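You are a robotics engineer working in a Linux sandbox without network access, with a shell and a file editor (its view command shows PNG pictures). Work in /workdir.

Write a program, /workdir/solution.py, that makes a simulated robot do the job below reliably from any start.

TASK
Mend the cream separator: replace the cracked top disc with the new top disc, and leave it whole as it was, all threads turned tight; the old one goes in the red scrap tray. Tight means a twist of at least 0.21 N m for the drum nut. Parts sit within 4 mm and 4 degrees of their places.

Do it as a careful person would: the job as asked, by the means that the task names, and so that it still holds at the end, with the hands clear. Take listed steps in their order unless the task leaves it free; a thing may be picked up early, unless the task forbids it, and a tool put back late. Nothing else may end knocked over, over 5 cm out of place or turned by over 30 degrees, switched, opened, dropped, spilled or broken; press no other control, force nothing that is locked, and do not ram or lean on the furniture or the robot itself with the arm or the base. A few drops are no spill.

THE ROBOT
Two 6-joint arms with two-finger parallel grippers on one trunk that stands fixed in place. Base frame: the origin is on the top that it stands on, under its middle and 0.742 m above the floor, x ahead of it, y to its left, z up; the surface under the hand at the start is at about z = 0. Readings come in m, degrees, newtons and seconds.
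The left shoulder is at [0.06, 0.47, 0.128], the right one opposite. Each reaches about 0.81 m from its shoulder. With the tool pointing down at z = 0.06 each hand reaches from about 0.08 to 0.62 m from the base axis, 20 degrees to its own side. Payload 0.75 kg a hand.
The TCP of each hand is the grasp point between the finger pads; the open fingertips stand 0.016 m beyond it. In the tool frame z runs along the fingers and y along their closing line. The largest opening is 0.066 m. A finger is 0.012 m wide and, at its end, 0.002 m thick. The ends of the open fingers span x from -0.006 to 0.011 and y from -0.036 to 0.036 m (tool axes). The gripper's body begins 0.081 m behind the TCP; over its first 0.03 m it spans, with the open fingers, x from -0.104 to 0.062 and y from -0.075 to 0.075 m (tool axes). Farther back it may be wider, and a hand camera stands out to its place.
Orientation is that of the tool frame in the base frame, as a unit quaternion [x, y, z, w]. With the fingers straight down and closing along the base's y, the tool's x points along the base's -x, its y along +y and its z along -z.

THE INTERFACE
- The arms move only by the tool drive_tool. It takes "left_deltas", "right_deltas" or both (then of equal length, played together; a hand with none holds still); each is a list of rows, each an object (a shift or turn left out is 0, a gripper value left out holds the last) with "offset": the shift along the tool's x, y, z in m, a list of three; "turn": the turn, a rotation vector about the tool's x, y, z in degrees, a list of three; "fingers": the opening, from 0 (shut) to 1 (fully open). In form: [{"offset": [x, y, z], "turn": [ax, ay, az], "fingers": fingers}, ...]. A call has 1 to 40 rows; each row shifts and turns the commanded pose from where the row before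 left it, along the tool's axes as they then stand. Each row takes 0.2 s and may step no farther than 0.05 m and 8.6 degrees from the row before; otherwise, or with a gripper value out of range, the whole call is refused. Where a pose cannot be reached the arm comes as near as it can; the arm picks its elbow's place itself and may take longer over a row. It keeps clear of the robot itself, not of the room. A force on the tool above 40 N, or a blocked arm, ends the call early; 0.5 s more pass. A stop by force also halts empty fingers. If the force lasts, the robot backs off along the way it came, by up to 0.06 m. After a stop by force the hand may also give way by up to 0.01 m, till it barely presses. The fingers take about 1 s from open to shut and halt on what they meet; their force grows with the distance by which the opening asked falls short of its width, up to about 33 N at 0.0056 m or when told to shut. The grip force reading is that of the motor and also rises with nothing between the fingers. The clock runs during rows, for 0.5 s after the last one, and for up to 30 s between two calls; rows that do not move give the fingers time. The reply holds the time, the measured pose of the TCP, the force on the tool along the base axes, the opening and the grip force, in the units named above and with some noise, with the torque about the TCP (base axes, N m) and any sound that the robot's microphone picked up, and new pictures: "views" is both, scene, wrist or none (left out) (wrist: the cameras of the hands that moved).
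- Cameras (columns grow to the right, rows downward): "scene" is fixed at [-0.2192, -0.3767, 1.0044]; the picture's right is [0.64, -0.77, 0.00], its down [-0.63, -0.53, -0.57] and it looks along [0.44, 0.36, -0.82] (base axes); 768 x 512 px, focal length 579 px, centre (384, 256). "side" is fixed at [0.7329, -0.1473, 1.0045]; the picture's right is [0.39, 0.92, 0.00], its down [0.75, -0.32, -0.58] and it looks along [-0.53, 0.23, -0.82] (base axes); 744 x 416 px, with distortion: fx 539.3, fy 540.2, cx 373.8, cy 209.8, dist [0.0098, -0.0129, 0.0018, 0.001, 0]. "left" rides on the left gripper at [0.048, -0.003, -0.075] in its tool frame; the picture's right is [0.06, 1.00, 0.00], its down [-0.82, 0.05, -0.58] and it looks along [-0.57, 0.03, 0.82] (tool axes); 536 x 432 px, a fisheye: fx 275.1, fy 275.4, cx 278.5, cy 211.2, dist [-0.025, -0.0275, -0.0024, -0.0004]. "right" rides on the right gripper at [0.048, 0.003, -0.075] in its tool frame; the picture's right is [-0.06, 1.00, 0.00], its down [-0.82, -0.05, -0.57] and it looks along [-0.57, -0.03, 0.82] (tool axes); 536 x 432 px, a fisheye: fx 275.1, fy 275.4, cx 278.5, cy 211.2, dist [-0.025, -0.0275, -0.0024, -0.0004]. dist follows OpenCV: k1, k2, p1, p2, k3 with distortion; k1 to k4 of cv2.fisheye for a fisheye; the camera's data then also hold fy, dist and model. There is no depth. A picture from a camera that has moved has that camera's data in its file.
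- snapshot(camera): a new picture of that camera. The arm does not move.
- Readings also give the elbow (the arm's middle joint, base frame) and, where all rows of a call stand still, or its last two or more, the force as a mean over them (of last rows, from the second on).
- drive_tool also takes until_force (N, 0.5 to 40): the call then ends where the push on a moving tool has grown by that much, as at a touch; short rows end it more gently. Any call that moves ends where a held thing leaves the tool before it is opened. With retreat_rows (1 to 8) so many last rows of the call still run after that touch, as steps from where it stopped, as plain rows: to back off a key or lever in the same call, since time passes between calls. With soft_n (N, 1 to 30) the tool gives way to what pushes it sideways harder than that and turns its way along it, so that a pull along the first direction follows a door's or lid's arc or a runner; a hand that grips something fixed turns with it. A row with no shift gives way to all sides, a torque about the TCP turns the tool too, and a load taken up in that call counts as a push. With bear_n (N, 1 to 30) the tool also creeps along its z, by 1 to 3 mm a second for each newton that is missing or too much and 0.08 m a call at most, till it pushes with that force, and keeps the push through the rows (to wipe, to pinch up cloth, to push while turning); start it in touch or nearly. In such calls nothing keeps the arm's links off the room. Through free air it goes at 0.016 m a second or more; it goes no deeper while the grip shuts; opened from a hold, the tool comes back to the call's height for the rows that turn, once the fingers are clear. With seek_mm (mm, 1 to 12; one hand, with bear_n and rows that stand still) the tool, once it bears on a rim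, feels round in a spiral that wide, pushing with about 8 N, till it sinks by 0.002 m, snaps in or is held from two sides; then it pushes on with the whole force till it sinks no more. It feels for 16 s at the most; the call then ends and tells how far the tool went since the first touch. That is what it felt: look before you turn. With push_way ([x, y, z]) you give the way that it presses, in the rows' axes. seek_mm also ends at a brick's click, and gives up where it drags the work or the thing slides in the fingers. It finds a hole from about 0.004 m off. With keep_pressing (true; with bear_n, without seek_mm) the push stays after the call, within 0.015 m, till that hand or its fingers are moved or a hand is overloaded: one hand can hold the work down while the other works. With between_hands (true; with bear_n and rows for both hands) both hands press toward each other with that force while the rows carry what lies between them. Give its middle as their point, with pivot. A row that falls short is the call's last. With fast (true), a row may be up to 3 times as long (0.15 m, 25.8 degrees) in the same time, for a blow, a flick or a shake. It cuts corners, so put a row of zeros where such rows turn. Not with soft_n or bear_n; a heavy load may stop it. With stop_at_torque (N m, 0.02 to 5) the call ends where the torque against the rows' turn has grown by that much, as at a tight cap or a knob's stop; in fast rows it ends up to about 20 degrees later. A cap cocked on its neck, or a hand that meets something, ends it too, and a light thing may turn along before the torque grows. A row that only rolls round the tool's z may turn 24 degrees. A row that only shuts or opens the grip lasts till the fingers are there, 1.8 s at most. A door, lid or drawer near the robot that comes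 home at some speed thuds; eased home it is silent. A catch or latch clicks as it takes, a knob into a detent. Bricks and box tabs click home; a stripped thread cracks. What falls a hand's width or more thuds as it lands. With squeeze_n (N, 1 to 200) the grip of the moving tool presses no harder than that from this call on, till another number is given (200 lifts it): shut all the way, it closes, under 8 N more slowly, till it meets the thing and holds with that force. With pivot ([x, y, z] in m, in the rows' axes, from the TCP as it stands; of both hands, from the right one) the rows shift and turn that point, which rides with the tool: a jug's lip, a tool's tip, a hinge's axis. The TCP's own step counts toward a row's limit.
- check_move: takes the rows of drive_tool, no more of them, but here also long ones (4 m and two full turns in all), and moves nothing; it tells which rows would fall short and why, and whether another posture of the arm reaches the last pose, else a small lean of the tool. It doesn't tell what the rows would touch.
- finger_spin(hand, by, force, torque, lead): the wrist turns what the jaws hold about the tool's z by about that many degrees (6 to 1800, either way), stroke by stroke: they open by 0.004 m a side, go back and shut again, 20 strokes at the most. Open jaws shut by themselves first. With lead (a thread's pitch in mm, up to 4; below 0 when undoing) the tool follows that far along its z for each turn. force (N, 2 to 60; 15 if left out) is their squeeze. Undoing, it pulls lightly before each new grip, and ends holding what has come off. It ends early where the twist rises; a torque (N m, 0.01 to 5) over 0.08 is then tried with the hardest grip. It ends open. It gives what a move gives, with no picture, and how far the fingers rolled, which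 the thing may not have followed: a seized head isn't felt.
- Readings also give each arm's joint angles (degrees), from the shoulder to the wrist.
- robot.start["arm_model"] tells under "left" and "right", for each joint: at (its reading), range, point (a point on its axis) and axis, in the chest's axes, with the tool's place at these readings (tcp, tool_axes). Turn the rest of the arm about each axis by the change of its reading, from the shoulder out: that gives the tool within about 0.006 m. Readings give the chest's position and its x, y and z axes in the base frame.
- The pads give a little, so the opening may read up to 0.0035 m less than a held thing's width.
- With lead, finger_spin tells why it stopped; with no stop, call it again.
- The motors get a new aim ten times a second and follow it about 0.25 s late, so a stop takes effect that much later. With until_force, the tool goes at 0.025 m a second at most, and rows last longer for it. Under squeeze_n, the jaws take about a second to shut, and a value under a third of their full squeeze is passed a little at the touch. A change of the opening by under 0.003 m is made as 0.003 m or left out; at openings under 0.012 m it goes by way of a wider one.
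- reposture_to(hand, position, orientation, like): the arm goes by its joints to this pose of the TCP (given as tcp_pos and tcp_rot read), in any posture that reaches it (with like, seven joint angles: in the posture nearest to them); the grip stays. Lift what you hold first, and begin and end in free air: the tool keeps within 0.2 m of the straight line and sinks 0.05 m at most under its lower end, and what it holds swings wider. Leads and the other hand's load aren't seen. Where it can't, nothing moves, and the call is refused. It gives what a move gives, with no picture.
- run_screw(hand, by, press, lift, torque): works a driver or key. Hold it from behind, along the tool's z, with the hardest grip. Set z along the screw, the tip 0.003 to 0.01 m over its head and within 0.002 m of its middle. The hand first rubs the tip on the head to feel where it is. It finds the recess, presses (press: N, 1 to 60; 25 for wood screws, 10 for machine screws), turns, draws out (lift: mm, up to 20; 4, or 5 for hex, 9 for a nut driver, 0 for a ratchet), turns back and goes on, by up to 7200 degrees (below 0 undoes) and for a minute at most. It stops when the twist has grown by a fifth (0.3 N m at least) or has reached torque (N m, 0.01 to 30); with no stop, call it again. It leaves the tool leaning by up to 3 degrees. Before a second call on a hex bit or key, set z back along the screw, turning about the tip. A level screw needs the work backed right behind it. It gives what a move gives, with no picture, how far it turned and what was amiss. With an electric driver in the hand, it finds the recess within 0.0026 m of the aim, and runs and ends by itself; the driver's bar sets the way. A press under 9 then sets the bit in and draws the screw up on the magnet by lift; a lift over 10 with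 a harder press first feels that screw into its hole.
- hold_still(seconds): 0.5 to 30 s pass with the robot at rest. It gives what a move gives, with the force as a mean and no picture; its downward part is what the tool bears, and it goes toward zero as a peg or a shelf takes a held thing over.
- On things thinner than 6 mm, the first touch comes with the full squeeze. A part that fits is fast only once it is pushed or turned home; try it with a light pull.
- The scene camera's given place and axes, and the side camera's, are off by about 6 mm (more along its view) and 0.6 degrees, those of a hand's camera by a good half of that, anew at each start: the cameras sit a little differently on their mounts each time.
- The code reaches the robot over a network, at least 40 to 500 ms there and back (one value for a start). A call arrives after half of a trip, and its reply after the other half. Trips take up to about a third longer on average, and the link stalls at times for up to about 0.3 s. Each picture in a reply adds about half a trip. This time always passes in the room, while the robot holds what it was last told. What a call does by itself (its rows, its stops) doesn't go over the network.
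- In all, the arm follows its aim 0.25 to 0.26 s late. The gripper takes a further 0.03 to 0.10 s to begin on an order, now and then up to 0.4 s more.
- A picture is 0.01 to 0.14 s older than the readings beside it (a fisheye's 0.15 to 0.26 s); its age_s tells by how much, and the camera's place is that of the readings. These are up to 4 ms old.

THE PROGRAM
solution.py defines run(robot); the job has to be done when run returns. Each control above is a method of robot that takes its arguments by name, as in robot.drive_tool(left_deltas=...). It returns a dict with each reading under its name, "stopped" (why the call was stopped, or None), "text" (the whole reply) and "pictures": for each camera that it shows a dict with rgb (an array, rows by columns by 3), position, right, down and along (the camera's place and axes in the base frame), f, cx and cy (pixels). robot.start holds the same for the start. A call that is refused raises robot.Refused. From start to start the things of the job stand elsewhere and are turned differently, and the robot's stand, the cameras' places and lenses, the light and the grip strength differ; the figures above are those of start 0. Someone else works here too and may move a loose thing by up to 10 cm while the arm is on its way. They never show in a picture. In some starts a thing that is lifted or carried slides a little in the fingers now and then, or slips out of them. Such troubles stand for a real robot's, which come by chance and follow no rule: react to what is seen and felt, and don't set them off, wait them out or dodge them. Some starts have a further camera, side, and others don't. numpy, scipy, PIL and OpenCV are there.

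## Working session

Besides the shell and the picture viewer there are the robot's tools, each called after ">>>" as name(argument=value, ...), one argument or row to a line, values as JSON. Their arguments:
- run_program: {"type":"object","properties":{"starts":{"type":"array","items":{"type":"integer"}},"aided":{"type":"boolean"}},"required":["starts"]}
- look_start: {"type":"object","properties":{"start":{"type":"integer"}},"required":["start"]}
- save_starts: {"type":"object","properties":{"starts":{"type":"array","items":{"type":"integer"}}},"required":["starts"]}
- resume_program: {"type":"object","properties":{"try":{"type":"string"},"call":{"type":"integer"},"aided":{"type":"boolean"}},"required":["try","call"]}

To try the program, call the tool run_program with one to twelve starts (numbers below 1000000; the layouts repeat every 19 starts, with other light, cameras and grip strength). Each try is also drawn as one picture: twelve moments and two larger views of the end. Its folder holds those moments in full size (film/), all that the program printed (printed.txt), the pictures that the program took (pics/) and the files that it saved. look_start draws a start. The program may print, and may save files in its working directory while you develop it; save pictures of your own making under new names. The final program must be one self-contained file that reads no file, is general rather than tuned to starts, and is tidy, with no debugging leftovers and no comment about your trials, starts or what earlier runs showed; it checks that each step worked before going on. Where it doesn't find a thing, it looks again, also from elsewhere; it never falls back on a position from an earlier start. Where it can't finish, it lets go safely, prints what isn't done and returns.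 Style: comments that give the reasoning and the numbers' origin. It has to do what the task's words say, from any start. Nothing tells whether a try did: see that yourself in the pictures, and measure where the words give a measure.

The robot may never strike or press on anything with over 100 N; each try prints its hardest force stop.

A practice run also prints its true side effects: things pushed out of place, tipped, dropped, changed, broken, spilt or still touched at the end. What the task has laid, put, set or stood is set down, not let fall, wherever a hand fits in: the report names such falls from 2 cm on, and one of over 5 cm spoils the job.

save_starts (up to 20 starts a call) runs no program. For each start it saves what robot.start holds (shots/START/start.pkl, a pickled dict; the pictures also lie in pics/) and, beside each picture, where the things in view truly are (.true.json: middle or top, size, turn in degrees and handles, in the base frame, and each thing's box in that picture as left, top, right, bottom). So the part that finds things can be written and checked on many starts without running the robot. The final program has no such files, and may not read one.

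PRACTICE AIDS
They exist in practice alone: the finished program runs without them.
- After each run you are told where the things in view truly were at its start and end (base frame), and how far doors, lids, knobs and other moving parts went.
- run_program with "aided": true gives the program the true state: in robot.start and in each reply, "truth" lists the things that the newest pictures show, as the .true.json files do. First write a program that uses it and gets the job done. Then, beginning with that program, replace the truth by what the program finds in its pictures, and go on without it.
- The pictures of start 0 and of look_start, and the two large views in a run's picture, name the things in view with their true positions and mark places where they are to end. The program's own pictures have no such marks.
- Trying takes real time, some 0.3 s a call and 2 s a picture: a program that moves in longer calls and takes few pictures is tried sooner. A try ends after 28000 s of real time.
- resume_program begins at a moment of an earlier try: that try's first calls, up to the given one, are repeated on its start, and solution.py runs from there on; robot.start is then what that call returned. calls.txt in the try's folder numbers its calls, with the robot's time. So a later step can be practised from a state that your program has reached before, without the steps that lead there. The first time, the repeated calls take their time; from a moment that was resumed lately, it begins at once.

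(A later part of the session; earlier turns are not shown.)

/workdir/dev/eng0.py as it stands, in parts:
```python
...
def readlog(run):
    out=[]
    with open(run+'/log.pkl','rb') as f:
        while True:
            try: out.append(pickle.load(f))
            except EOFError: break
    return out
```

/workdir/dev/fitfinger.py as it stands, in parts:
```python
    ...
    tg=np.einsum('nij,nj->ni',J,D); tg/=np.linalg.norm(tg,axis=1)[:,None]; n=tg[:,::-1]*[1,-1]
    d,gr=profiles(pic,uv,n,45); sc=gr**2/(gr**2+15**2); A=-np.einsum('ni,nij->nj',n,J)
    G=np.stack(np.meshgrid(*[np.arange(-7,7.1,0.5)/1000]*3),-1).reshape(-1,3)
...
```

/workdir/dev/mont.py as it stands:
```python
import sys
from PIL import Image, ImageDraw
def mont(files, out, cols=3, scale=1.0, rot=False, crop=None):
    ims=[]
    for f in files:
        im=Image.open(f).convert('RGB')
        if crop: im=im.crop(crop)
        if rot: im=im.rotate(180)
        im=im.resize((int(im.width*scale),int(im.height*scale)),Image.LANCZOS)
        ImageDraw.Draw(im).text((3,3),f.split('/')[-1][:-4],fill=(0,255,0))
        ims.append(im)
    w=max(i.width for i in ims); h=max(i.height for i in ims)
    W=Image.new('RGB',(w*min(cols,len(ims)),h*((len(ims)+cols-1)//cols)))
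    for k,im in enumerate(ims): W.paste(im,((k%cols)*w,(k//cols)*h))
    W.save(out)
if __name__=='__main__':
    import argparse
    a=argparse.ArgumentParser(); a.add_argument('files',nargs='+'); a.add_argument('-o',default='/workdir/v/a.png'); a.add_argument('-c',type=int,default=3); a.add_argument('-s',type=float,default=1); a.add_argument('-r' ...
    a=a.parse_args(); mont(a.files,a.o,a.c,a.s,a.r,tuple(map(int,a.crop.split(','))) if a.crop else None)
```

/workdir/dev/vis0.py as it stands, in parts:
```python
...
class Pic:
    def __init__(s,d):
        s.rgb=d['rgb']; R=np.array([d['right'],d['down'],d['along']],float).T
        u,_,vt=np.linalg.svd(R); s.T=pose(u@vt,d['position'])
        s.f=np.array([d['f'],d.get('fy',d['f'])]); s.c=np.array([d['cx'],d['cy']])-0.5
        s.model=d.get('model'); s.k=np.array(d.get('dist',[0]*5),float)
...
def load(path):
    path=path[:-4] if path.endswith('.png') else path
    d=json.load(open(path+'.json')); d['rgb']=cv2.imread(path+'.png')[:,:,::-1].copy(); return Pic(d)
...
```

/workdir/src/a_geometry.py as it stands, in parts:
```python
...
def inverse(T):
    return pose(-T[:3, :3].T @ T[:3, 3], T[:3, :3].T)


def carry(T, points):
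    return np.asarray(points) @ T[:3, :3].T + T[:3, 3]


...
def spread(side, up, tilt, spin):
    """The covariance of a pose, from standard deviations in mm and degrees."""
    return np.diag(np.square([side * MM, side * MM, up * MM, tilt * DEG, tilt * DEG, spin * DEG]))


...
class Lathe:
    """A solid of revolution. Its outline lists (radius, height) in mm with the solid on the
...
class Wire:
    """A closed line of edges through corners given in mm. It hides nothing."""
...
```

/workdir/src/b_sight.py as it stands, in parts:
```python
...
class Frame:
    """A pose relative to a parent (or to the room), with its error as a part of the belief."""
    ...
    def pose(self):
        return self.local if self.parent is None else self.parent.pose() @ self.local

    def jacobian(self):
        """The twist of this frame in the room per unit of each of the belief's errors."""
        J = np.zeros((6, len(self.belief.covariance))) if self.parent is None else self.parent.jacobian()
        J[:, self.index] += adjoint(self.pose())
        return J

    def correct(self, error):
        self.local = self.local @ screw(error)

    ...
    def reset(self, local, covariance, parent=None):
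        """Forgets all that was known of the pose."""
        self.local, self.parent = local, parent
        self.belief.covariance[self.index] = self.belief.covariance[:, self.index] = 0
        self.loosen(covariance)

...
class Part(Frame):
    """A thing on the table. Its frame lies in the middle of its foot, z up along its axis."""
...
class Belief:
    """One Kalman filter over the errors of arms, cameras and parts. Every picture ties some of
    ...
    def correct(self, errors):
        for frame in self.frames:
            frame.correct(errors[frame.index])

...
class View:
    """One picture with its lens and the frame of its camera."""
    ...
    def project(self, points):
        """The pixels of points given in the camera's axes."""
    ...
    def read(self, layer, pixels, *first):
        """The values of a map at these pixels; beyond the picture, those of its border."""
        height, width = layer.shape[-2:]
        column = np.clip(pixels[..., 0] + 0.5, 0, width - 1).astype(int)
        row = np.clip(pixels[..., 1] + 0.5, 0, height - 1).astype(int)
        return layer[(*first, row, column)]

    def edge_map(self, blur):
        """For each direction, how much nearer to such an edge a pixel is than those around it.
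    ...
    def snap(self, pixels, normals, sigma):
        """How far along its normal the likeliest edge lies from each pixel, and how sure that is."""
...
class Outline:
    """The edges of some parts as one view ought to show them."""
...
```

View /workdir/v/a.png

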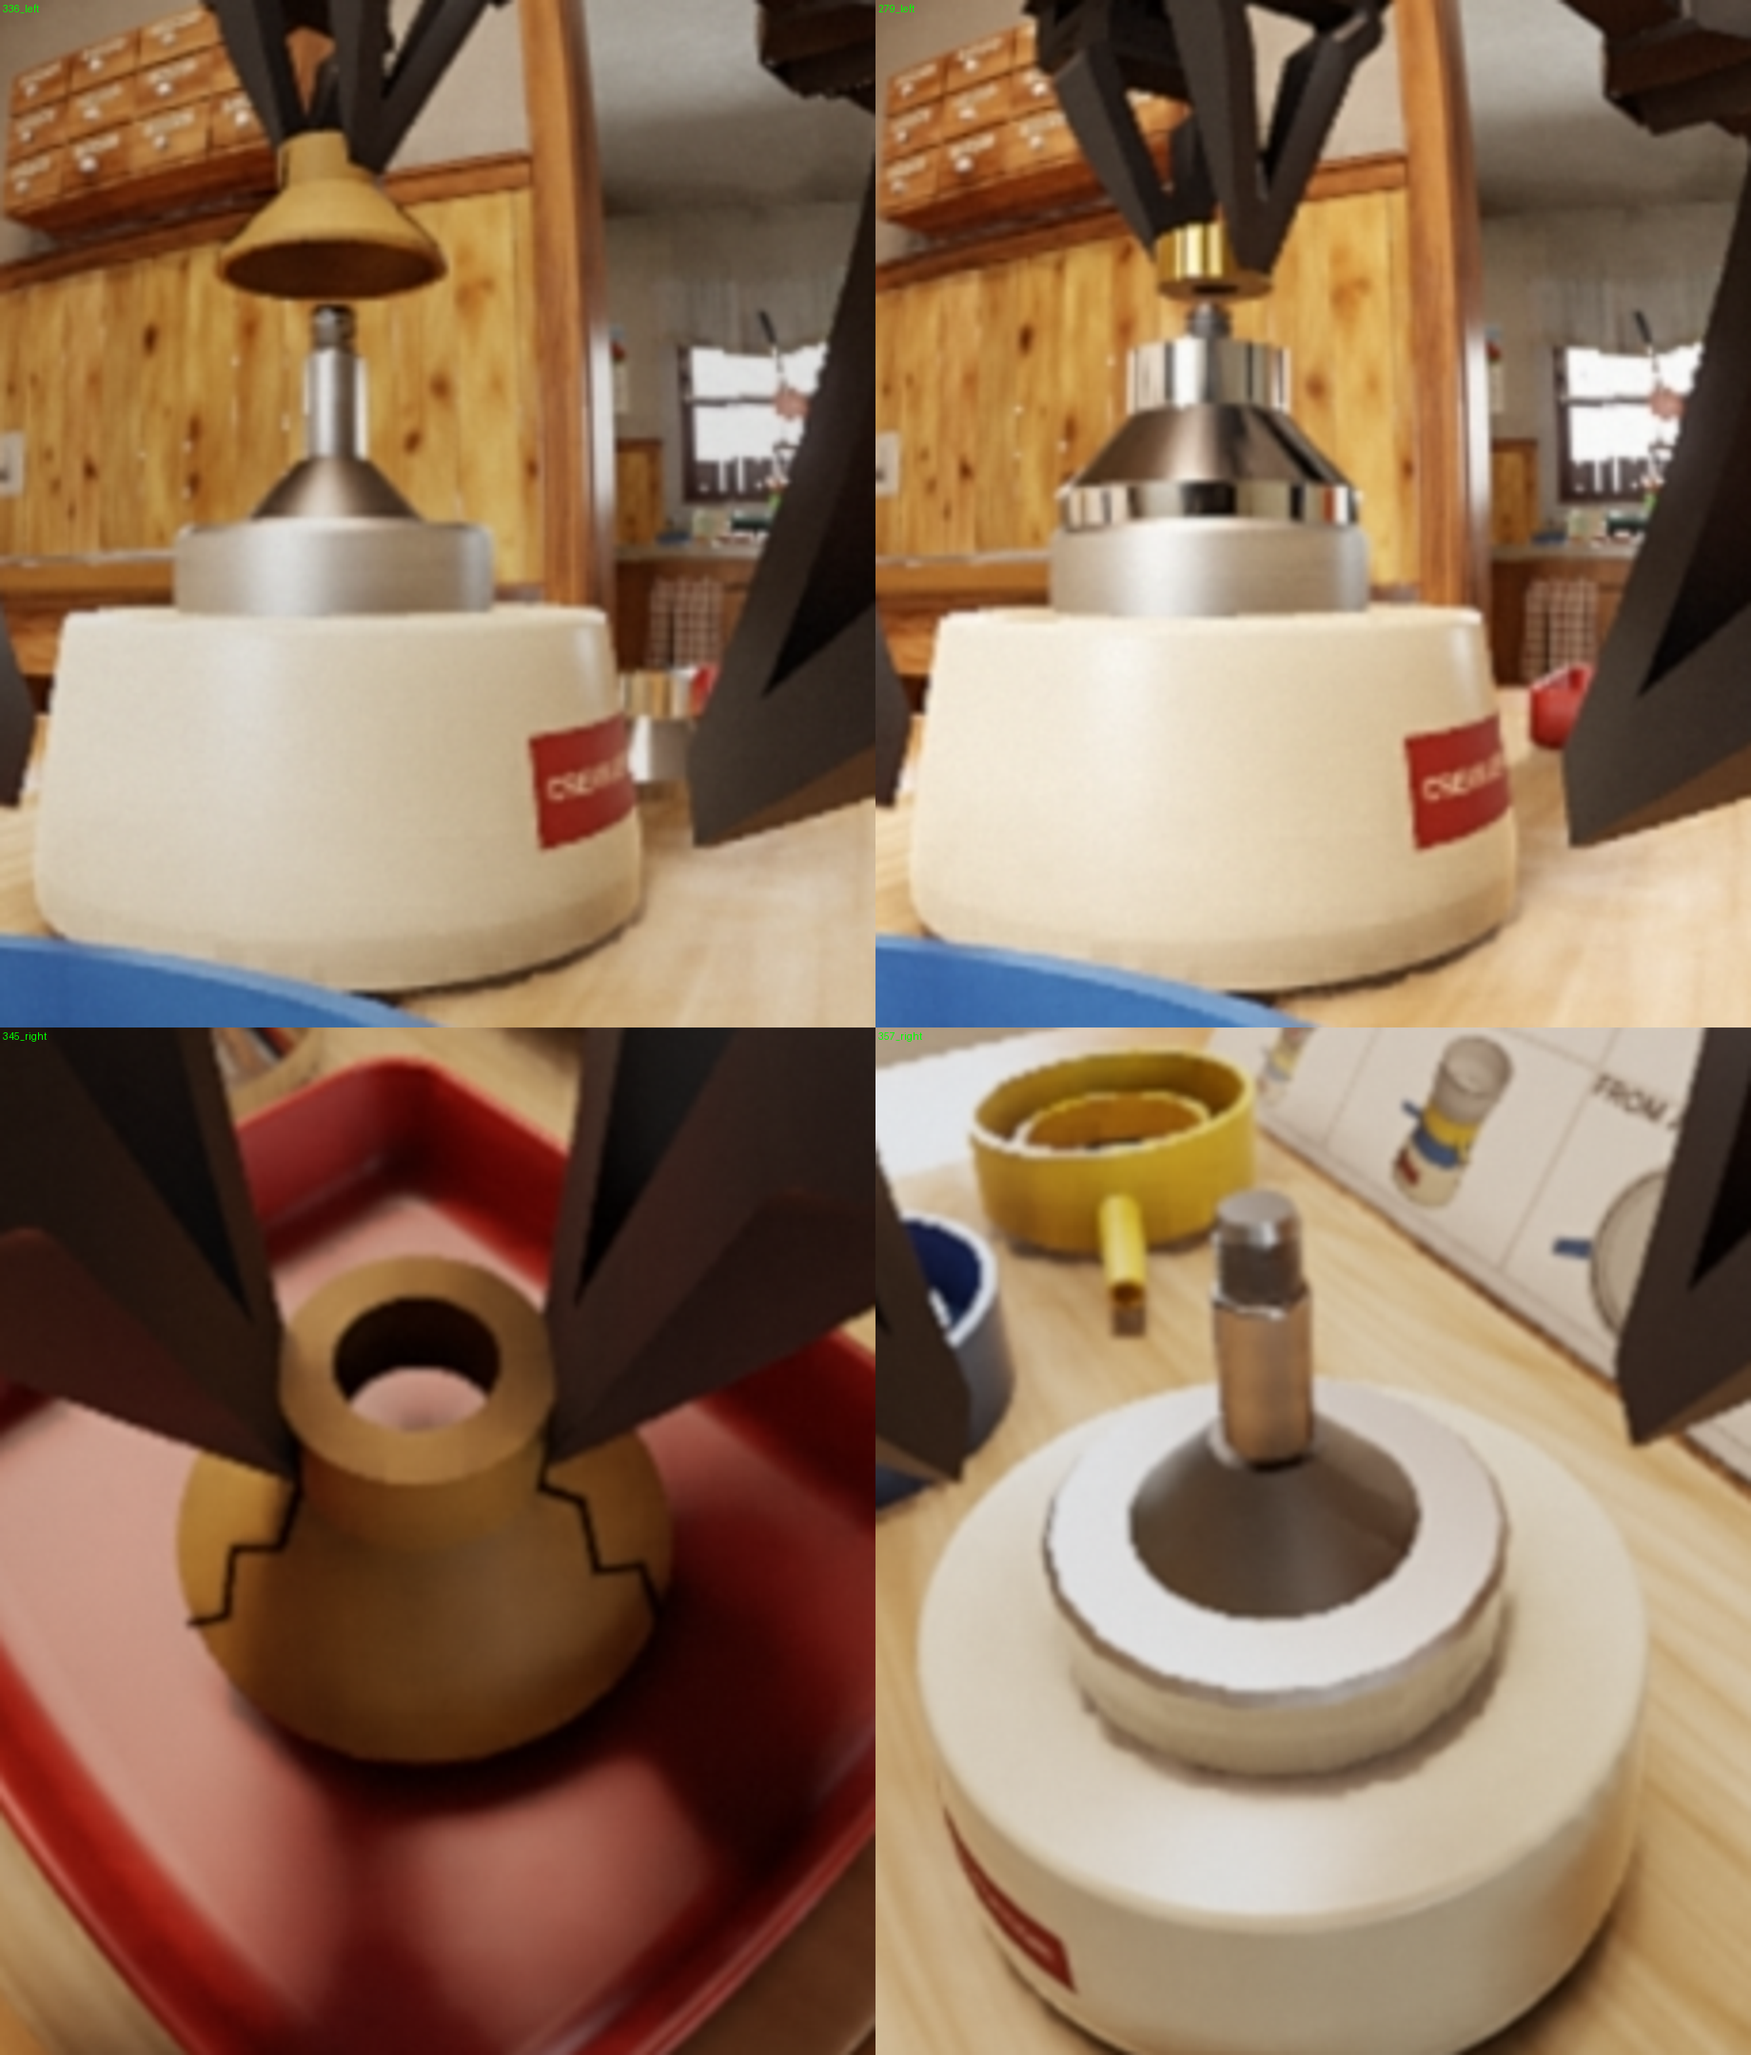

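```bash
cd /workdir; cat >> src/b_sight.py <<'E'


class Fit:
    """Fits the edges of some parts to one view. All poses that the belief allows are written as
    a vector z of independent unit errors; z is searched by sampling and then polished."""

    def __init__(self, view, parts):
        self.view, self.parts, self.belief = view, parts, view.camera.belief
        relative = np.vstack([part.jacobian() - view.camera.jacobian() for part in parts])
        values, vectors = np.linalg.eigh(relative @ self.belief.covariance @ relative.T)
        self.errors = self.belief.covariance @ relative.T @ (vectors[:, values > 1e-11] / np.sqrt(values[values > 1e-11]))
        self.twists = (relative @ self.errors).reshape(len(parts), 6, -1)
        self.start = [frame.local.copy() for frame in self.belief.frames]
        self.z = np.zeros(self.errors.shape[1])
        self.eye = np.eye(len(self.z))

    def set(self, z):
        for frame, local in zip(self.belief.frames, self.start):
            frame.local = local.copy()
        self.belief.correct(self.errors @ z)
        self.z = z

    def motion(self, outline):
        """How the outline's points move with z."""
        twists = self.twists[outline.owners]
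        return twists[:, :3] + np.cross(twists[:, 3:], outline.points[:, :, None], axis=1)

    def guesses(self, count):
        """The likeliest values of z that lie apart, by a search that narrows from 8 to 2 px."""
        outline = Outline(self.view, self.parts)
        near = np.flatnonzero(np.linalg.norm(outline.pixels - self.view.centre, axis=1) < 400)
        if len(near) < 12:
            return [self.z]
        some = near[::len(near) // 160 + 1]
        motion = self.motion(outline)[some]
        flow = outline.slopes[some] @ motion
        metric = np.einsum("nij,nik->jk", flow, flow) / len(some)        # squared pixels per z
        if np.trace(metric) < 1.5 ** 2:
            return [self.z]
        camera = self.view.camera.pose()
        points, motion = carry(inverse(camera), outline.points[some]), (camera[:3, :3].T @ motion).reshape(-1, len(self.z))
        bins = np.round(np.arctan2(*outline.normals[some].T[::-1]) / np.pi * View.BINS).astype(int) % View.BINS
        weights = 40 * outline.weights[some] / outline.weights[some].sum()
        dice = np.random.default_rng(0)
        tries = np.vstack([self.z, 1.3 * dice.normal(size=(2500, len(self.z)))])
        for blur in (8, 8, 4, 4, 2, 2) if np.trace(metric) > 6 ** 2 else (4, 2, 2):
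            pixels = self.view.project(np.float32(points + (tries @ motion.T).reshape(len(tries), -1, 3)))
            scores = self.view.read(self.view.edge_map(blur), pixels, bins) @ weights - 0.25 * np.sum(tries ** 2, 1)
            left, best = tries[np.argsort(-scores)], []
            while len(left) and len(best) < 30:
                best.append(left[0])
                left = left[np.sum((left - left[0]) @ metric * (left - left[0]), 1) > (0.8 * blur) ** 2]
            jitter = np.linalg.cholesky(np.linalg.inv(3 * self.eye + metric / (0.4 * blur) ** 2))
            tries = np.vstack([best, np.repeat(best, 30, 0) + dice.normal(size=(30 * len(best), len(self.z))) @ jitter.T])
        return best[:count]

    def polish(self, z, sigmas):
        """Gauss-Newton steps from z. Returns how well the result fits."""
        self.set(z)
        outline = Outline(self.view, self.parts)
        shown = outline.open
        pixels, normals, owners = outline.pixels[shown], outline.normals[shown], outline.owners[shown]
        flow = (outline.slopes @ self.motion(outline))[shown]
        rows = np.einsum("ni,nij->nj", normals, flow)
        totals = np.bincount(owners, outline.weights[shown], len(self.parts))
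        # The errors of neighbouring points go together, so a part counts as 80 points at the most.
        weights = outline.weights[shown] / (1 + totals / 80)[owners]
        self.information, self.shown, self.support = 0 * self.eye, totals, 0 * totals
        if len(rows) < 8:
            return -np.inf
        for sigma in sigmas:
            offsets, sure = self.view.snap(pixels + flow @ (z - self.z), normals, sigma)
            match = sure * np.exp(-0.5 * np.square(offsets / sigma))
            self.information = rows.T @ (rows * (weights * match)[:, None]) / 0.7 ** 2
            z = z + np.linalg.solve(self.eye + self.information, rows.T @ (weights * match * offsets) / 0.7 ** 2 - z)
        self.set(z)
        self.support = np.bincount(owners, outline.weights[shown] * match, len(self.parts)) / (totals + 1e-9)
        return np.sum(weights * (match - 0.25)) - 0.5 * z @ z

    def search(self, count=6):
        results = [(self.polish(z, (2.5, 1.8, 1.2, 1.0)), self.z) for z in self.guesses(count)]
        self.score = self.polish(max(results, key=lambda result: result[0])[1], (1.5, 1.0, 1.0, 1.0))
        return self

    def accept(self):
        self.belief.covariance = self.belief.covariance - self.errors @ (
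            self.eye - np.linalg.inv(self.eye + self.information)) @ self.errors.T

    def reject(self):
        self.set(0 * self.z)
E
cat > src/c_parts.py <<'E'


# ------------------------------------------------------------------ the parts

def rounded(length, width, radius, height):
    """The corners of a rounded rectangle, in mm."""
    return [((length / 2 - radius) * np.sign(np.cos(middle)) + radius * np.cos(a),
             (width / 2 - radius) * np.sign(np.sin(middle)) + radius * np.sin(a), height)
            for middle in np.radians([45, 135, 225, 315]) for a in middle + np.radians([-45, -15, 15, 45])]


def pipe(height, droop):
    """A spout's pipe, which leaves its ring along x."""
    return Lathe([(4.5, 0, 0, 0), (7.5, 0, 0, 1), (7.5, 54, 1, 0), (4.5, 54, 0.5, 0)],
                 pose((61 * MM, 0, height * MM), (0, (90 + droop) * DEG, 0)))


def label(half, low, high):
    """The red label on the base's cone, which faces along -x."""
    arc = np.radians(np.linspace(180 - half, 180 + half, 9))
    return Wire([(r * np.cos(a), r * np.sin(a), z) for (r, z), way in ((low, 1), (high, -1)) for a in arc[::way]], 1.5)


DISC = Lathe([(7.6, 18, 0.3, 0), (25, 0, 0, 0), (29, 0, 1, 1), (12.5, 19, 0.3, 1), (12.5, 33, 1, 0), (7.6, 33, 1.5, 0)])
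SHAPES = {
    "board": [Wire(rounded(320, 760, 1, 12), 0.5)],
    "base": [Lathe([(0, 0, 0, 0), (72, 0, 0.5, 0), (74, 6, 0, 1), (66, 68, 0.5, 0), (64, 70, 0.5, 0), (38, 70, 0.3, 0.6),
                    (38, 88, 0.6, 0), (36, 90, 0.6, 0), (22.5, 90, 1, 1), (8, 106, 0.3, 0), (7, 106, 0, 1), (7, 131, 0.5, 0),
                    (5.5, 132, 0, 1), (5.5, 143, 0, 0), (4.8, 144, 1, 0), (0, 144, 0, 0)]),
             label(26, (72.3, 22), (69.6, 45))],
    "old disc": [DISC],
    "new disc": [DISC],
    "hood": [Lathe([(33, 0, 0, 0), (36, 0, 0.7, 0.5), (36, 8, 1, 0.5), (20, 27, 0.7, 0.5), (20, 42, 1, 0), (7.6, 42, 1, 0),
                    (7.6, 38, 0.3, 0), (17, 38, 0, 0), (17, 26, 0, 0), (33, 7, 0, 0)])],
    "nut": [Lathe([(6, 0, 0.3, 0), (15, 0, 0.7, 0.7), (15, 12, 1, 0), (6, 12, 1, 0)])],
    "blue spout": [Lathe([(41, 0, 0.3, 0), (63.5, 0, 1, 1), (63.5, 40, 1, 0), (59.5, 40, 1, 0), (59.5, 4, 0.2, 0),
                          (44, 4, 0.2, 0), (44, 28, 0.7, 0), (41, 28, 0.7, 0)]), pipe(12, 4)],
    "yellow spout": [Lathe([(41, 7, 0.3, 0), (53, 7, 0, 0), (53, 0, 0, 0), (56.5, 0, 0.5, 0.5), (56.5, 7, 0, 0), (63.5, 7, 1, 1),
                            (63.5, 47, 1, 0), (59.5, 47, 1, 0), (59.5, 11, 0.2, 0), (44, 11, 0.2, 0), (44, 35, 0.7, 0),
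                            (41, 35, 0.7, 0)]), pipe(19, 4)],
    "bowl": [Lathe([(0, 7, 0, 0), (53, 7, 0, 0), (53, 0, 0, 0), (56.5, 0, 0.5, 0.5), (56.5, 7, 0, 0), (63.5, 7, 0.7, 1), (71, 30, 0, 1),
                    (76, 75, 1, 0), (72, 75, 0.7, 0), (67, 30, 0, 0), (59, 12, 1, 0), (3.5, 12, 1.5, 0), (0, 12, 0, 0)])],
    "tray": [Wire(rounded(125, 110, 10, 28))],
}
E
cat > dev/lib.py <<'E'
"""loads the engine from src and adds dev helpers"""
import glob,os,pickle,json,sys,time
for _f in ['a_geometry','b_sight','c_parts']:
    exec(compile(open(f'/workdir/src/{_f}.py').read(),f'/workdir/src/{_f}.py','exec'))
np.set_printoptions(precision=3, suppress=True, linewidth=200)
NAMES={'separator board':'board','separator base':'base','cracked top disc':'old disc','new top disc':'new disc','drum hood':'hood','drum nut':'nut','skim milk spout':'blue spout','cream spout':'yellow spout','milk bowl':'bowl','red scrap tray':'tray'}
def readlog(run):
    out=[]
    with open(run+'/log.pkl','rb') as f:
        while True:
            try: out.append(pickle.load(f))
            except EOFError: break
    return out
def campose(p):
    R=np.array([p['right'],p['down'],p['along']],float).T; u,_,vt=np.linalg.svd(R); return pose(p['position'],u@vt)
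def truepose(t):
    n=NAMES[t['name']]; c=np.array(t['centre']); h=t['size'][2]; yaw=t['yaw']*DEG
    if n in('board','base'): yaw+=np.pi/2
    T=pose(c-[0,0,h/2],(0,0,yaw))
    if 'spout' in n: T=T@pose((-0.026,0,0))
    return T
def draw(view,parts,S=1.5,text=''):
    im=cv2.resize(view.rgb,None,fx=S,fy=S,interpolation=cv2.INTER_CUBIC)
    m=cv2.resize(view.open,im.shape[1::-1],interpolation=cv2.INTER_NEAREST); cs,_=cv2.findContours(m,cv2.RETR_LIST,cv2.CHAIN_APPROX_SIMPLE); cv2.drawContours(im,cs,-1,(0,90,255),1)
    if parts:
        o=Outline(view,parts); px=o.pixels[o.open]
        if len(px):
            off,sure=view.snap(px,o.normals[o.open],1.0); g=sure*np.exp(-.5*off**2)
            for (u,v),k in zip(px,g):
                x,y=int(round((u+.5)*S-1)),int(round((v+.5)*S-1)); im[max(y,0):y+2,max(x,0):x+2]=(0,255,0) if k>0.4 else (255,0,255)
    if view.fisheye: im=im[::-1,::-1].copy()
    for k,l in enumerate(text.split('\n')): cv2.putText(im,l,(3,14+14*k),0,0.45,(0,0,0),3); cv2.putText(im,l,(3,14+14*k),0,0.45,(0,255,255),1)
    return im
def sheet(ims,cols=3,out='/workdir/v/a.png'):
    h=max(i.shape[0] for i in ims); w=max(i.shape[1] for i in ims)
    W=np.zeros((h*((len(ims)+cols-1)//cols),w*min(cols,len(ims)),3),np.uint8)
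    for k,i in enumerate(ims): W[k//cols*h:k//cols*h+i.shape[0],k%cols*w:k%cols*w+i.shape[1]]=i
    cv2.imwrite(out,W[:,:,::-1])
E
cat > dev/t1.py <<'E'
exec(open('/workdir/dev/lib.py').read())
L,MT=pickle.load(open('/workdir/dev/finger.pkl','rb'))
FING=np.array([(-1.5,-1,16.5),(-23,5,-44),(-27,5,-52),(-19,5,-59),(0,5,-70),(30,40,-60),(30,40,-45),(25,29,-39),(25,20,-38),(16,17,-14.5),(9.5,2.5,16.5)])
def mask(view,mount,op):
    for sg in (1,-1):
        C=(FING*MM+[0,op/2,0])*[1,sg,1]; C=np.vstack([C,C[:1]])
        P=np.vstack([np.linspace(a,b,6) for a,b in zip(C[:-1],C[1:])])
        cv2.fillPoly(view.open,[np.int32(view.project(carry(inverse(mount),P)))],0)
if __name__=='__main__':
  ims=[]
  for run,idx in [('003_start0',[5,11]),('004_start0',[3,-1]),('010_start0',[0,12])]:
    rs=[r for r in readlog('/workdir/runs/'+run) if r['side'] and r['side'] in r.get('pictures',{})]
    for i in idx:
        r=rs[i]; s=r['side']; b=Belief(); v=View(r['pictures'][s],Frame(b,np.eye(4),np.eye(6)))
        mask(v,MT[(0,s)],r[s+'_opening']); im=draw(v,[],1.0); im=np.uint8(255*(im/255)**0.6); ims.append(im)
  sheet(ims)
E
python3 dev/t1.py
```

```text
(no output)
```

View /workdir/v/a.png

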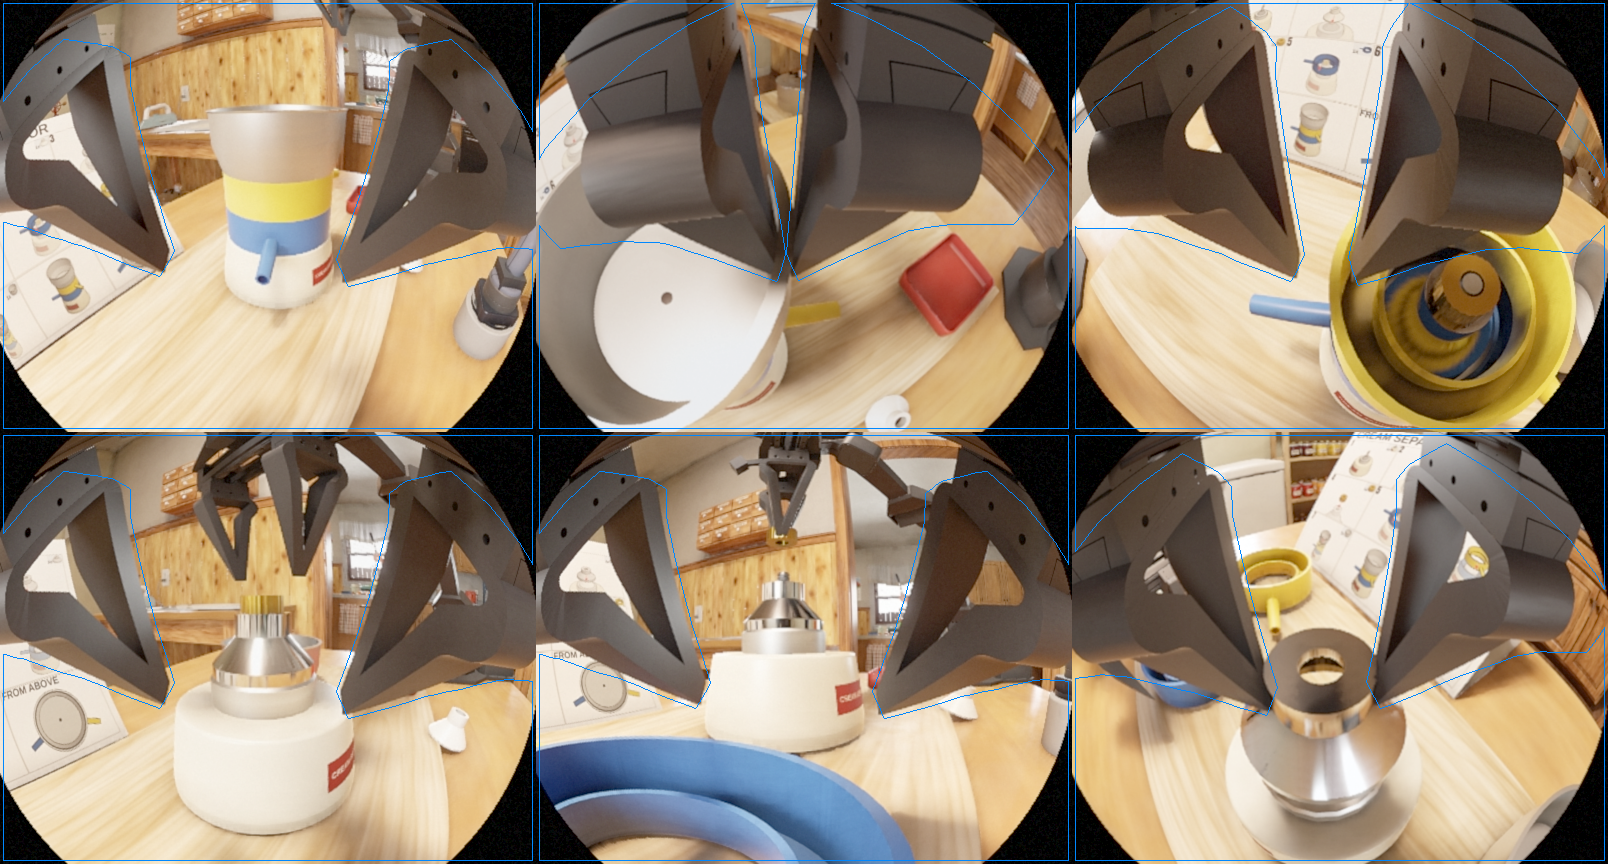

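```bash
cd /workdir; cat > dev/t2.py <<'E'
exec(open('/workdir/dev/lib.py').read())
L,MT=pickle.load(open('/workdir/dev/finger.pkl','rb'))
FING=np.array([(-19,5,-59),(-27,5,-52),(-23,5,-44),(-1.5,-1,16.5),(9.5,2.5,16.5),(16,17,-14.5),(25,20,-38),(25,29,-39),(28,33,-50)])
def mask(view,mount,op):
    h,w=view.open.shape; yy,xx=np.mgrid[:h,:w]; view.open[np.hypot(xx-view.centre[0],yy-view.centre[1])>278]=0
    for sg in (1,-1):
        C=(FING*MM+[0,op/2,0])*[1,sg,1]
        P=view.project(carry(inverse(mount),np.vstack([np.linspace(a,b,4) for a,b in zip(C[:-1],C[1:])])))
        x=w if sg>0 else 0
        cv2.fillPoly(view.open,[np.int32(np.vstack([P,[(x,P[-1,1]),(x,h),(P[0,0],h)]]))],0)
SEAT={'base':12,'old disc':102,'hood':102,'nut':144,'blue spout':82,'yellow spout':115,'bowl':155}
def items():
    state={}; 
    for t in json.load(open('/workdir/shots/0/pics/000_scene.true.json'))['things']:
        if t['name'] in NAMES: state[NAMES[t['name']]]=(truepose(t),t['tilt'])
    for n in ('old disc','hood','nut'): state[n]=(pose((0.305,-0.005,SEAT[n]*MM)),0)
    out=[]
    for run in ['003_start0','004_start0','010_start0']:
        for k,r in enumerate(readlog('/workdir/runs/'+run)):
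            for t in r.get('truth',[]):
                if t['name'] in NAMES: state[NAMES[t['name']]]=(truepose(t),t['tilt'])
            if r['side']: last=r
            if k==0: continue
            for c,p in r.get('pictures',{}).items(): out.append(dict(tag=f'{run[:3]}.{k}.{c}',cam=c,pic=p,r=last,state=dict(state)))
    return out
def setup(it):
    b=Belief(); c=it['cam']; T=campose(it['pic']); r=it['r']
    if c in('left','right'):
        tool=pose(r[c+'_tcp_pos'],Rotation.from_quat(r[c+'_tcp_rot']).as_matrix())
        w=Frame(b,tool@pose((0,0,-0.15)),spread(8,8,2.5,2.5)); cam=Frame(b,pose((0,0,0.15))@MT[(0,c)],spread(0.01,0.01,0.01,0.01),w)
        v=View(it['pic'],cam); mask(v,MT[(0,c)],r[c+'_opening'])
    else:
        cam=Frame(b,T,spread(6,9,0.6,0.6)); v=View(it['pic'],cam)
    P={}
    for n,(T,tilt) in it['state'].items():
        P[n]=Part(b,n,SHAPES[n]); lifted=T[2,3]>0.0135 and abs(T[2,3]-SEAT.get(n,0)*MM)>0.0012 or tilt>0
        a=max(tilt,1) if lifted else 0.05
        if n=='nut' and T[2,3]>0.146: a=2
        P[n].reset(T@pose((0,0,0.02)),spread(0.4+a*0.6,0.4+0.2*a,a,0.5)); P[n].local=T
    return b,v,P
def station(P): return [p for n,p in P.items() if n!='board' and np.linalg.norm(p.pose()[:2,3]-P['base'].pose()[:2,3])<0.02]
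if __name__=='__main__':
    its=items(); print(len(its)); res={}
    for it in its:
        b,v,P=setup(it); g=station(P); t=time.time(); f=Fit(v,g).search(); f.accept()
        print(it['tag'],'%.1fs'%(time.time()-t),'score %.1f z %.1f'%(f.score,np.linalg.norm(f.z)),' '.join('%s %.2f/%d'%(p.name[:4],s,n) for p,s,n in zip(g,f.support,f.shown) if n>3))
        rest=[p for p in P.values() if p not in g and p.name!='new disc']
        if f.score>0:
            f2=Fit(v,rest); f2.polish(f2.z,(3,2,1.5)); f2.accept()
        res[it['tag']]=([fr.local for fr in b.frames],f.score)
        cv2.imwrite('/workdir/v/t2/%s.png'%it['tag'],draw(v,list(P.values()),1.5,it['tag'])[:,:,::-1])
    pickle.dump(res,open('/workdir/dev/t2.pkl','wb'))
E
mkdir -p v/t2; python3 dev/t2.py
```

```text
128
003.1.scene 0.4s score 87.3 z 2.4 blue 0.93/47 yell 0.89/62 bowl 0.75/182 base 0.74/81
003.1.right 0.3s score 78.4 z 1.8 blue 0.89/52 yell 0.82/84 bowl 0.67/205 base 0.57/75
003.1.left 0.2s score 19.2 z 2.9 blue 0.55/32 yell 0.84/31 bowl 0.67/5 base 0.29/55
003.1.side 0.3s score 71.6 z 2.2 blue 0.84/31 yell 0.88/46 bowl 0.79/189 base 0.67/47
003.4.left 0.3s score 78.7 z 3.4 blue 0.80/84 yell 0.88/87 bowl 0.74/76 base 0.62/99
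003.7.left 0.3s score 86.7 z 3.2 blue 0.80/93 yell 0.88/106 bowl 0.73/90 base 0.67/111
003.11.left 0.3s score 77.8 z 5.3 blue 0.81/102 yell 0.83/120 bowl 0.68/84 base 0.66/149
003.16.left 0.3s score 97.0 z 3.0 blue 0.78/80 yell 0.87/100 bowl 0.80/211 base 0.68/120
003.19.scene 0.3s score 83.1 z 2.0 blue 0.92/50 yell 0.89/66 bowl 0.64/182 base 0.75/80
003.19.right 0.3s score 49.4 z 2.4 yell 0.69/32 bowl 0.72/299 base 0.75/37
003.22.right 0.4s score 54.7 z 4.5 blue 0.50/24 yell 0.78/40 bowl 0.78/216 base 0.73/53
003.27.right 0.4s score 44.0 z 4.1 yell 0.59/42 bowl 0.68/205 base 0.74/70
003.28.left 0.3s score 87.5 z 3.0 blue 0.69/65 yell 0.86/100 bowl 0.74/214 base 0.68/120
003.29.right 0.4s score 60.5 z 2.9 blue 0.64/22 yell 0.82/41 bowl 0.68/211 base 0.75/63
003.30.left 0.3s score 93.1 z 3.0 blue 0.77/91 yell 0.85/97 bowl 0.75/208 base 0.67/121
003.31.right 0.4s score 49.5 z 2.4 yell 0.83/36 bowl 0.61/201 base 0.82/49
003.32.left 0.3s score 86.5 z 3.4 blue 0.75/88 yell 0.74/145 bowl 0.69/235 base 0.67/122
003.33.scene 0.3s score 78.4 z 1.8 blue 0.89/32 yell 0.77/131 bowl 0.59/185 base 0.73/80
003.33.right 0.3s score 55.8 z 2.9 blue 0.71/18 yell 0.69/45 bowl 0.66/191 base 0.76/59
003.34.left 0.4s score 91.5 z 3.0 blue 0.76/88 yell 0.59/260 bowl 0.66/139 base 0.66/130 hood 0.68/4 nut 0.70/32
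003.35.scene 0.3s score 88.7 z 1.8 blue 0.80/49 yell 0.79/224 base 0.74/86 hood 0.77/26 nut 0.84/23
003.35.right 0.2s score -inf z 0.0 
003.38.left 0.4s score 96.7 z 3.2 blue 0.69/127 yell 0.67/383 base 0.67/118 hood 0.69/62 nut 0.77/54
003.43.left 0.4s score 105.5 z 3.1 blue 0.65/141 yell 0.67/490 base 0.63/124 hood 0.77/91 nut 0.77/76
003.47.left 0.3s score 87.5 z 3.7 blue 0.74/105 yell 0.62/319 base 0.70/134 hood 0.78/30 nut 0.78/42
003.48.scene 0.3s score 90.0 z 1.7 blue 0.81/48 yell 0.79/224 base 0.75/88 hood 0.76/27 nut 0.85/24
003.48.right 0.2s score -inf z 0.0 
003.49.scene 0.3s score 88.9 z 1.5 blue 0.80/42 yell 0.79/224 base 0.76/91 hood 0.76/27 nut 0.85/24
003.49.right 0.2s score -inf z 0.0 
003.51.scene 0.3s score 89.5 z 1.6 blue 0.78/49 yell 0.79/224 base 0.76/91 hood 0.77/26 nut 0.84/23
003.51.right 0.2s score -inf z 0.0 
003.52.scene 0.3s score 90.2 z 1.6 blue 0.81/47 yell 0.79/224 base 0.75/91 hood 0.76/27 nut 0.85/24
003.52.right 0.2s score 1.3 z 0.4 base 0.51/5
004.1.scene 0.3s score 89.6 z 1.6 blue 0.80/44 yell 0.79/224 base 0.74/91 hood 0.76/27 nut 0.85/24
004.1.right 0.2s score 0.7 z 1.1 base 0.56/4
004.9.right 0.3s score 76.1 z 2.1 blue 0.94/16 yell 0.73/375 base 0.58/122 hood 0.86/23 nut 0.66/39
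004.14.left 0.4s score 62.4 z 3.5 blue 0.38/140 yell 0.58/447 base 0.44/118 hood 0.44/111 nut 0.80/79
004.18.left 0.4s score 115.9 z 3.1 blue 0.70/126 yell 0.72/407 base 0.72/125 hood 0.68/110 nut 0.83/86
004.23.left 0.4s score 88.5 z 3.5 blue 0.45/126 yell 0.62/323 base 0.67/145 hood 0.75/84 nut 0.83/55
004.24.right 0.3s score 77.4 z 2.0 blue 0.96/16 yell 0.69/375 base 0.62/129 hood 0.88/22 nut 0.70/39
004.25.left 0.4s score 91.6 z 3.6 blue 0.61/125 yell 0.61/334 base 0.62/162 hood 0.67/91 nut 0.82/60
004.26.right 0.3s score 83.7 z 1.7 blue 0.87/71 yell 0.64/330 base 0.61/135 hood 0.87/14 nut 0.66/39
004.27.left 0.4s score 90.5 z 5.3 blue 0.49/135 yell 0.57/346 base 0.77/121 hood 0.76/106 nut 0.77/105
004.28.right 0.3s score 74.7 z 2.6 blue 0.68/142 yell 0.64/379 base 0.66/129 hood 0.74/27
004.29.scene 0.3s score 88.1 z 2.3 blue 0.78/133 yell 0.73/232 base 0.77/79 hood 0.86/20 nut 0.86/9
004.29.left 0.4s score 98.9 z 2.6 blue 0.64/248 yell 0.58/349 base 0.75/96 hood 0.60/59 nut 0.81/87
004.30.right 0.3s score 89.7 z 3.2 blue 0.68/245 yell 0.68/351 base 0.66/129 hood 0.64/81 nut 0.73/11
004.31.scene 0.3s score 78.7 z 1.6 blue 0.81/180 base 0.77/99 hood 0.76/46 nut 0.83/23
004.31.left 0.2s score -0.1 z 1.6 base 0.44/6
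004.36.right 0.3s score 78.3 z 2.4 blue 0.68/369 base 0.61/139 hood 0.54/129 nut 0.84/58
004.41.right 0.4s score 87.0 z 3.3 blue 0.76/468 base 0.66/143 hood 0.50/171 nut 0.82/82
004.44.right 0.3s score 73.8 z 2.2 blue 0.74/255 base 0.61/156 hood 0.63/82 nut 0.66/43
004.45.scene 0.3s score 77.7 z 1.7 blue 0.80/181 base 0.77/99 hood 0.76/46 nut 0.83/23
004.45.left 0.2s score -inf z 0.0 
004.46.scene 0.3s score 78.2 z 1.6 blue 0.80/180 base 0.78/99 hood 0.76/46 nut 0.83/23
004.46.left 0.2s score -inf z 0.0 
004.47.scene 0.3s score 78.4 z 1.6 blue 0.80/181 base 0.78/99 hood 0.76/46 nut 0.83/23
004.47.left 0.2s score -inf z 0.0 
004.48.scene 0.3s score 78.3 z 1.7 blue 0.80/181 base 0.78/99 hood 0.76/46 nut 0.83/23
004.48.left 0.2s score -inf z 0.0 
004.52.left 0.4s score 98.5 z 3.5 blue 0.79/421 base 0.66/180 hood 0.61/176 nut 0.87/89
004.57.left 0.4s score 73.5 z 4.6 blue 0.70/422 base 0.59/173 hood 0.66/161 nut 0.86/29
004.60.left 0.4s score 58.7 z 3.8 blue 0.64/393 base 0.64/167 hood 0.59/160
004.61.left 0.4s score 59.3 z 2.9 blue 0.65/312 base 0.68/193 hood 0.53/132
004.62.right 0.3s score 68.8 z 1.9 blue 0.67/255 base 0.61/151 hood 0.64/79 nut 0.62/43
004.63.left 0.4s score 69.3 z 3.2 blue 0.65/354 base 0.56/187 hood 0.69/100 nut 0.92/22
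004.64.right 0.3s score 71.8 z 2.5 blue 0.69/318 base 0.63/153 hood 0.77/48 nut 0.66/43
004.65.scene 0.3s score 62.0 z 1.5 blue 0.67/222 base 0.73/121 hood 0.85/22 nut 0.86/9
004.65.left 0.3s score 79.7 z 2.4 blue 0.64/374 base 0.64/180 hood 0.68/36 nut 0.85/80
004.66.right 0.3s score 81.8 z 2.6 blue 0.89/128 base 0.62/214 hood 0.71/109 nut 0.63/43
004.67.scene 0.2s score 53.0 z 1.2 base 0.76/136 hood 0.83/50 nut 0.80/23
004.67.left 0.2s score 1.2 z 1.9 base 0.27/71 hood 0.59/8
004.68.scene 0.2s score 52.3 z 1.2 base 0.76/135 hood 0.83/49 nut 0.78/23
004.68.left 0.2s score 0.7 z 1.5 base 0.55/7
004.69.scene 0.2s score 52.7 z 1.3 base 0.76/135 hood 0.83/49 nut 0.80/23
004.69.left 0.2s score -inf z 0.0 
004.70.scene 0.3s score 52.3 z 1.2 base 0.76/136 hood 0.83/49 nut 0.78/23
004.70.left 0.2s score -inf z 0.0 
004.71.scene 0.2s score 52.8 z 1.2 base 0.76/136 hood 0.83/49 nut 0.81/23
004.71.left 0.2s score -inf z 0.3 
004.77.right 0.3s score 50.1 z 2.0 base 0.54/239 hood 0.68/151 nut 0.88/25
004.82.right 0.3s score 62.1 z 1.2 base 0.59/221 hood 0.69/153 nut 0.81/63
004.87.right 0.3s score 62.5 z 2.1 base 0.62/232 hood 0.64/173 nut 0.78/82
004.92.right 0.3s score 59.5 z 2.3 base 0.62/228 hood 0.61/194 nut 0.69/103
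004.97.left 0.3s score 57.2 z 2.8 base 0.56/230 hood 0.76/136 nut 0.78/51
010.1.left 0.2s score 47.0 z 3.5 base 0.63/213 hood 0.80/70 nut 0.69/33
010.2.right 0.3s score 64.5 z 1.8 base 0.65/173 hood 0.62/167 nut 0.75/117
010.5.right 0.3s score 64.9 z 2.6 base 0.62/170 hood 0.67/155 nut 0.78/118
010.10.right 0.3s score 68.5 z 2.6 base 0.64/175 hood 0.69/153 nut 0.83/116
010.11.left 0.2s score 45.2 z 3.6 base 0.61/211 hood 0.80/70 nut 0.66/33
010.18.right 0.2s score 21.5 z 2.8 base 0.76/134
010.19.right 0.2s score 24.4 z 2.1 base 0.86/96
010.20.right 0.2s score 24.8 z 2.1 base 0.86/99
010.21.right 0.2s score 22.8 z 2.2 base 0.67/198 hood 0.42/8
010.27.right 0.3s score 42.7 z 1.1 base 0.65/226 hood 0.57/225
010.30.right 0.3s score 41.1 z 2.1 base 0.61/221 hood 0.61/277
010.31.left 0.2s score 35.6 z 2.9 base 0.63/210 hood 0.72/70
010.32.right 0.3s score 44.5 z 1.1 base 0.65/225 hood 0.61/236
010.33.right 0.3s score 49.9 z 1.1 base 0.64/209 hood 0.68/248
010.34.left 0.2s score 39.2 z 2.8 base 0.57/206 old  0.53/10 hood 0.74/100
010.35.right 0.3s score 47.3 z 2.7 base 0.66/190 hood 0.71/249
010.36.left 0.2s score 46.3 z 3.2 base 0.61/215 old  0.63/32 hood 0.72/102
010.37.right 0.2s score 56.5 z 1.7 base 0.70/171 old  0.84/19 hood 0.66/247
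010.38.left 0.2s score 48.6 z 3.7 base 0.65/231 old  0.71/32 hood 0.72/101
010.43.right 0.2s score 37.6 z 1.2 base 0.56/128 old  0.80/85
010.44.right 0.2s score 32.5 z 1.0 base 0.60/127 old  0.77/49
010.45.right 0.2s score 34.6 z 0.7 base 0.61/155 old  0.76/50
010.46.right 0.2s score 42.0 z 1.4 base 0.62/182 old  0.79/86
010.52.right 0.2s score 49.3 z 1.9 base 0.65/295 old  0.75/151
010.57.right 0.3s score 46.4 z 2.0 base 0.64/304 old  0.67/194
010.58.left 0.2s score 30.1 z 2.6 base 0.64/230 old  0.69/32
010.59.right 0.2s score 49.4 z 1.4 base 0.64/283 old  0.74/149
010.60.right 0.2s score 57.7 z 2.1 base 0.68/257 old  0.88/165
010.61.left 0.2s score 35.7 z 3.2 base 0.60/230 old  0.77/72
010.62.right 0.2s score 55.0 z 2.9 base 0.66/233 old  0.88/180
010.63.left 0.2s score 36.2 z 3.3 base 0.62/237 old  0.76/73
010.64.right 0.2s score 54.1 z 3.0 base 0.66/205 old  0.88/181
010.65.left 0.2s score 34.2 z 3.3 base 0.61/249 old  0.71/76
010.68.right 0.2s score 7.3 z 0.5 base 0.70/21
010.73.right 0.2s score 8.9 z 2.0 base 0.78/27
010.74.right 0.2s score 9.6 z 1.0 base 0.74/27
010.75.right 0.2s score 18.6 z 0.6 base 0.69/90
010.76.right 0.2s score 19.1 z 1.1 base 0.70/96
010.82.right 0.2s score 24.1 z 0.5 base 0.62/333
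010.85.right 0.2s score 20.7 z 1.2 base 0.57/396
010.86.left 0.2s score 20.5 z 2.5 base 0.64/249
010.87.scene 0.2s score 22.5 z 0.7 base 0.66/186
010.88.side 0.2s score 24.9 z 0.8 base 0.73/152
```

```bash
cd /workdir/v/t2; python3 ../../dev/mont.py 003.16.left.png 003.29.right.png 003.43.left.png 004.18.left.png 010.85.right.png 010.37.right.png -c 3 -s 0.85
```

```text
(no output)
```

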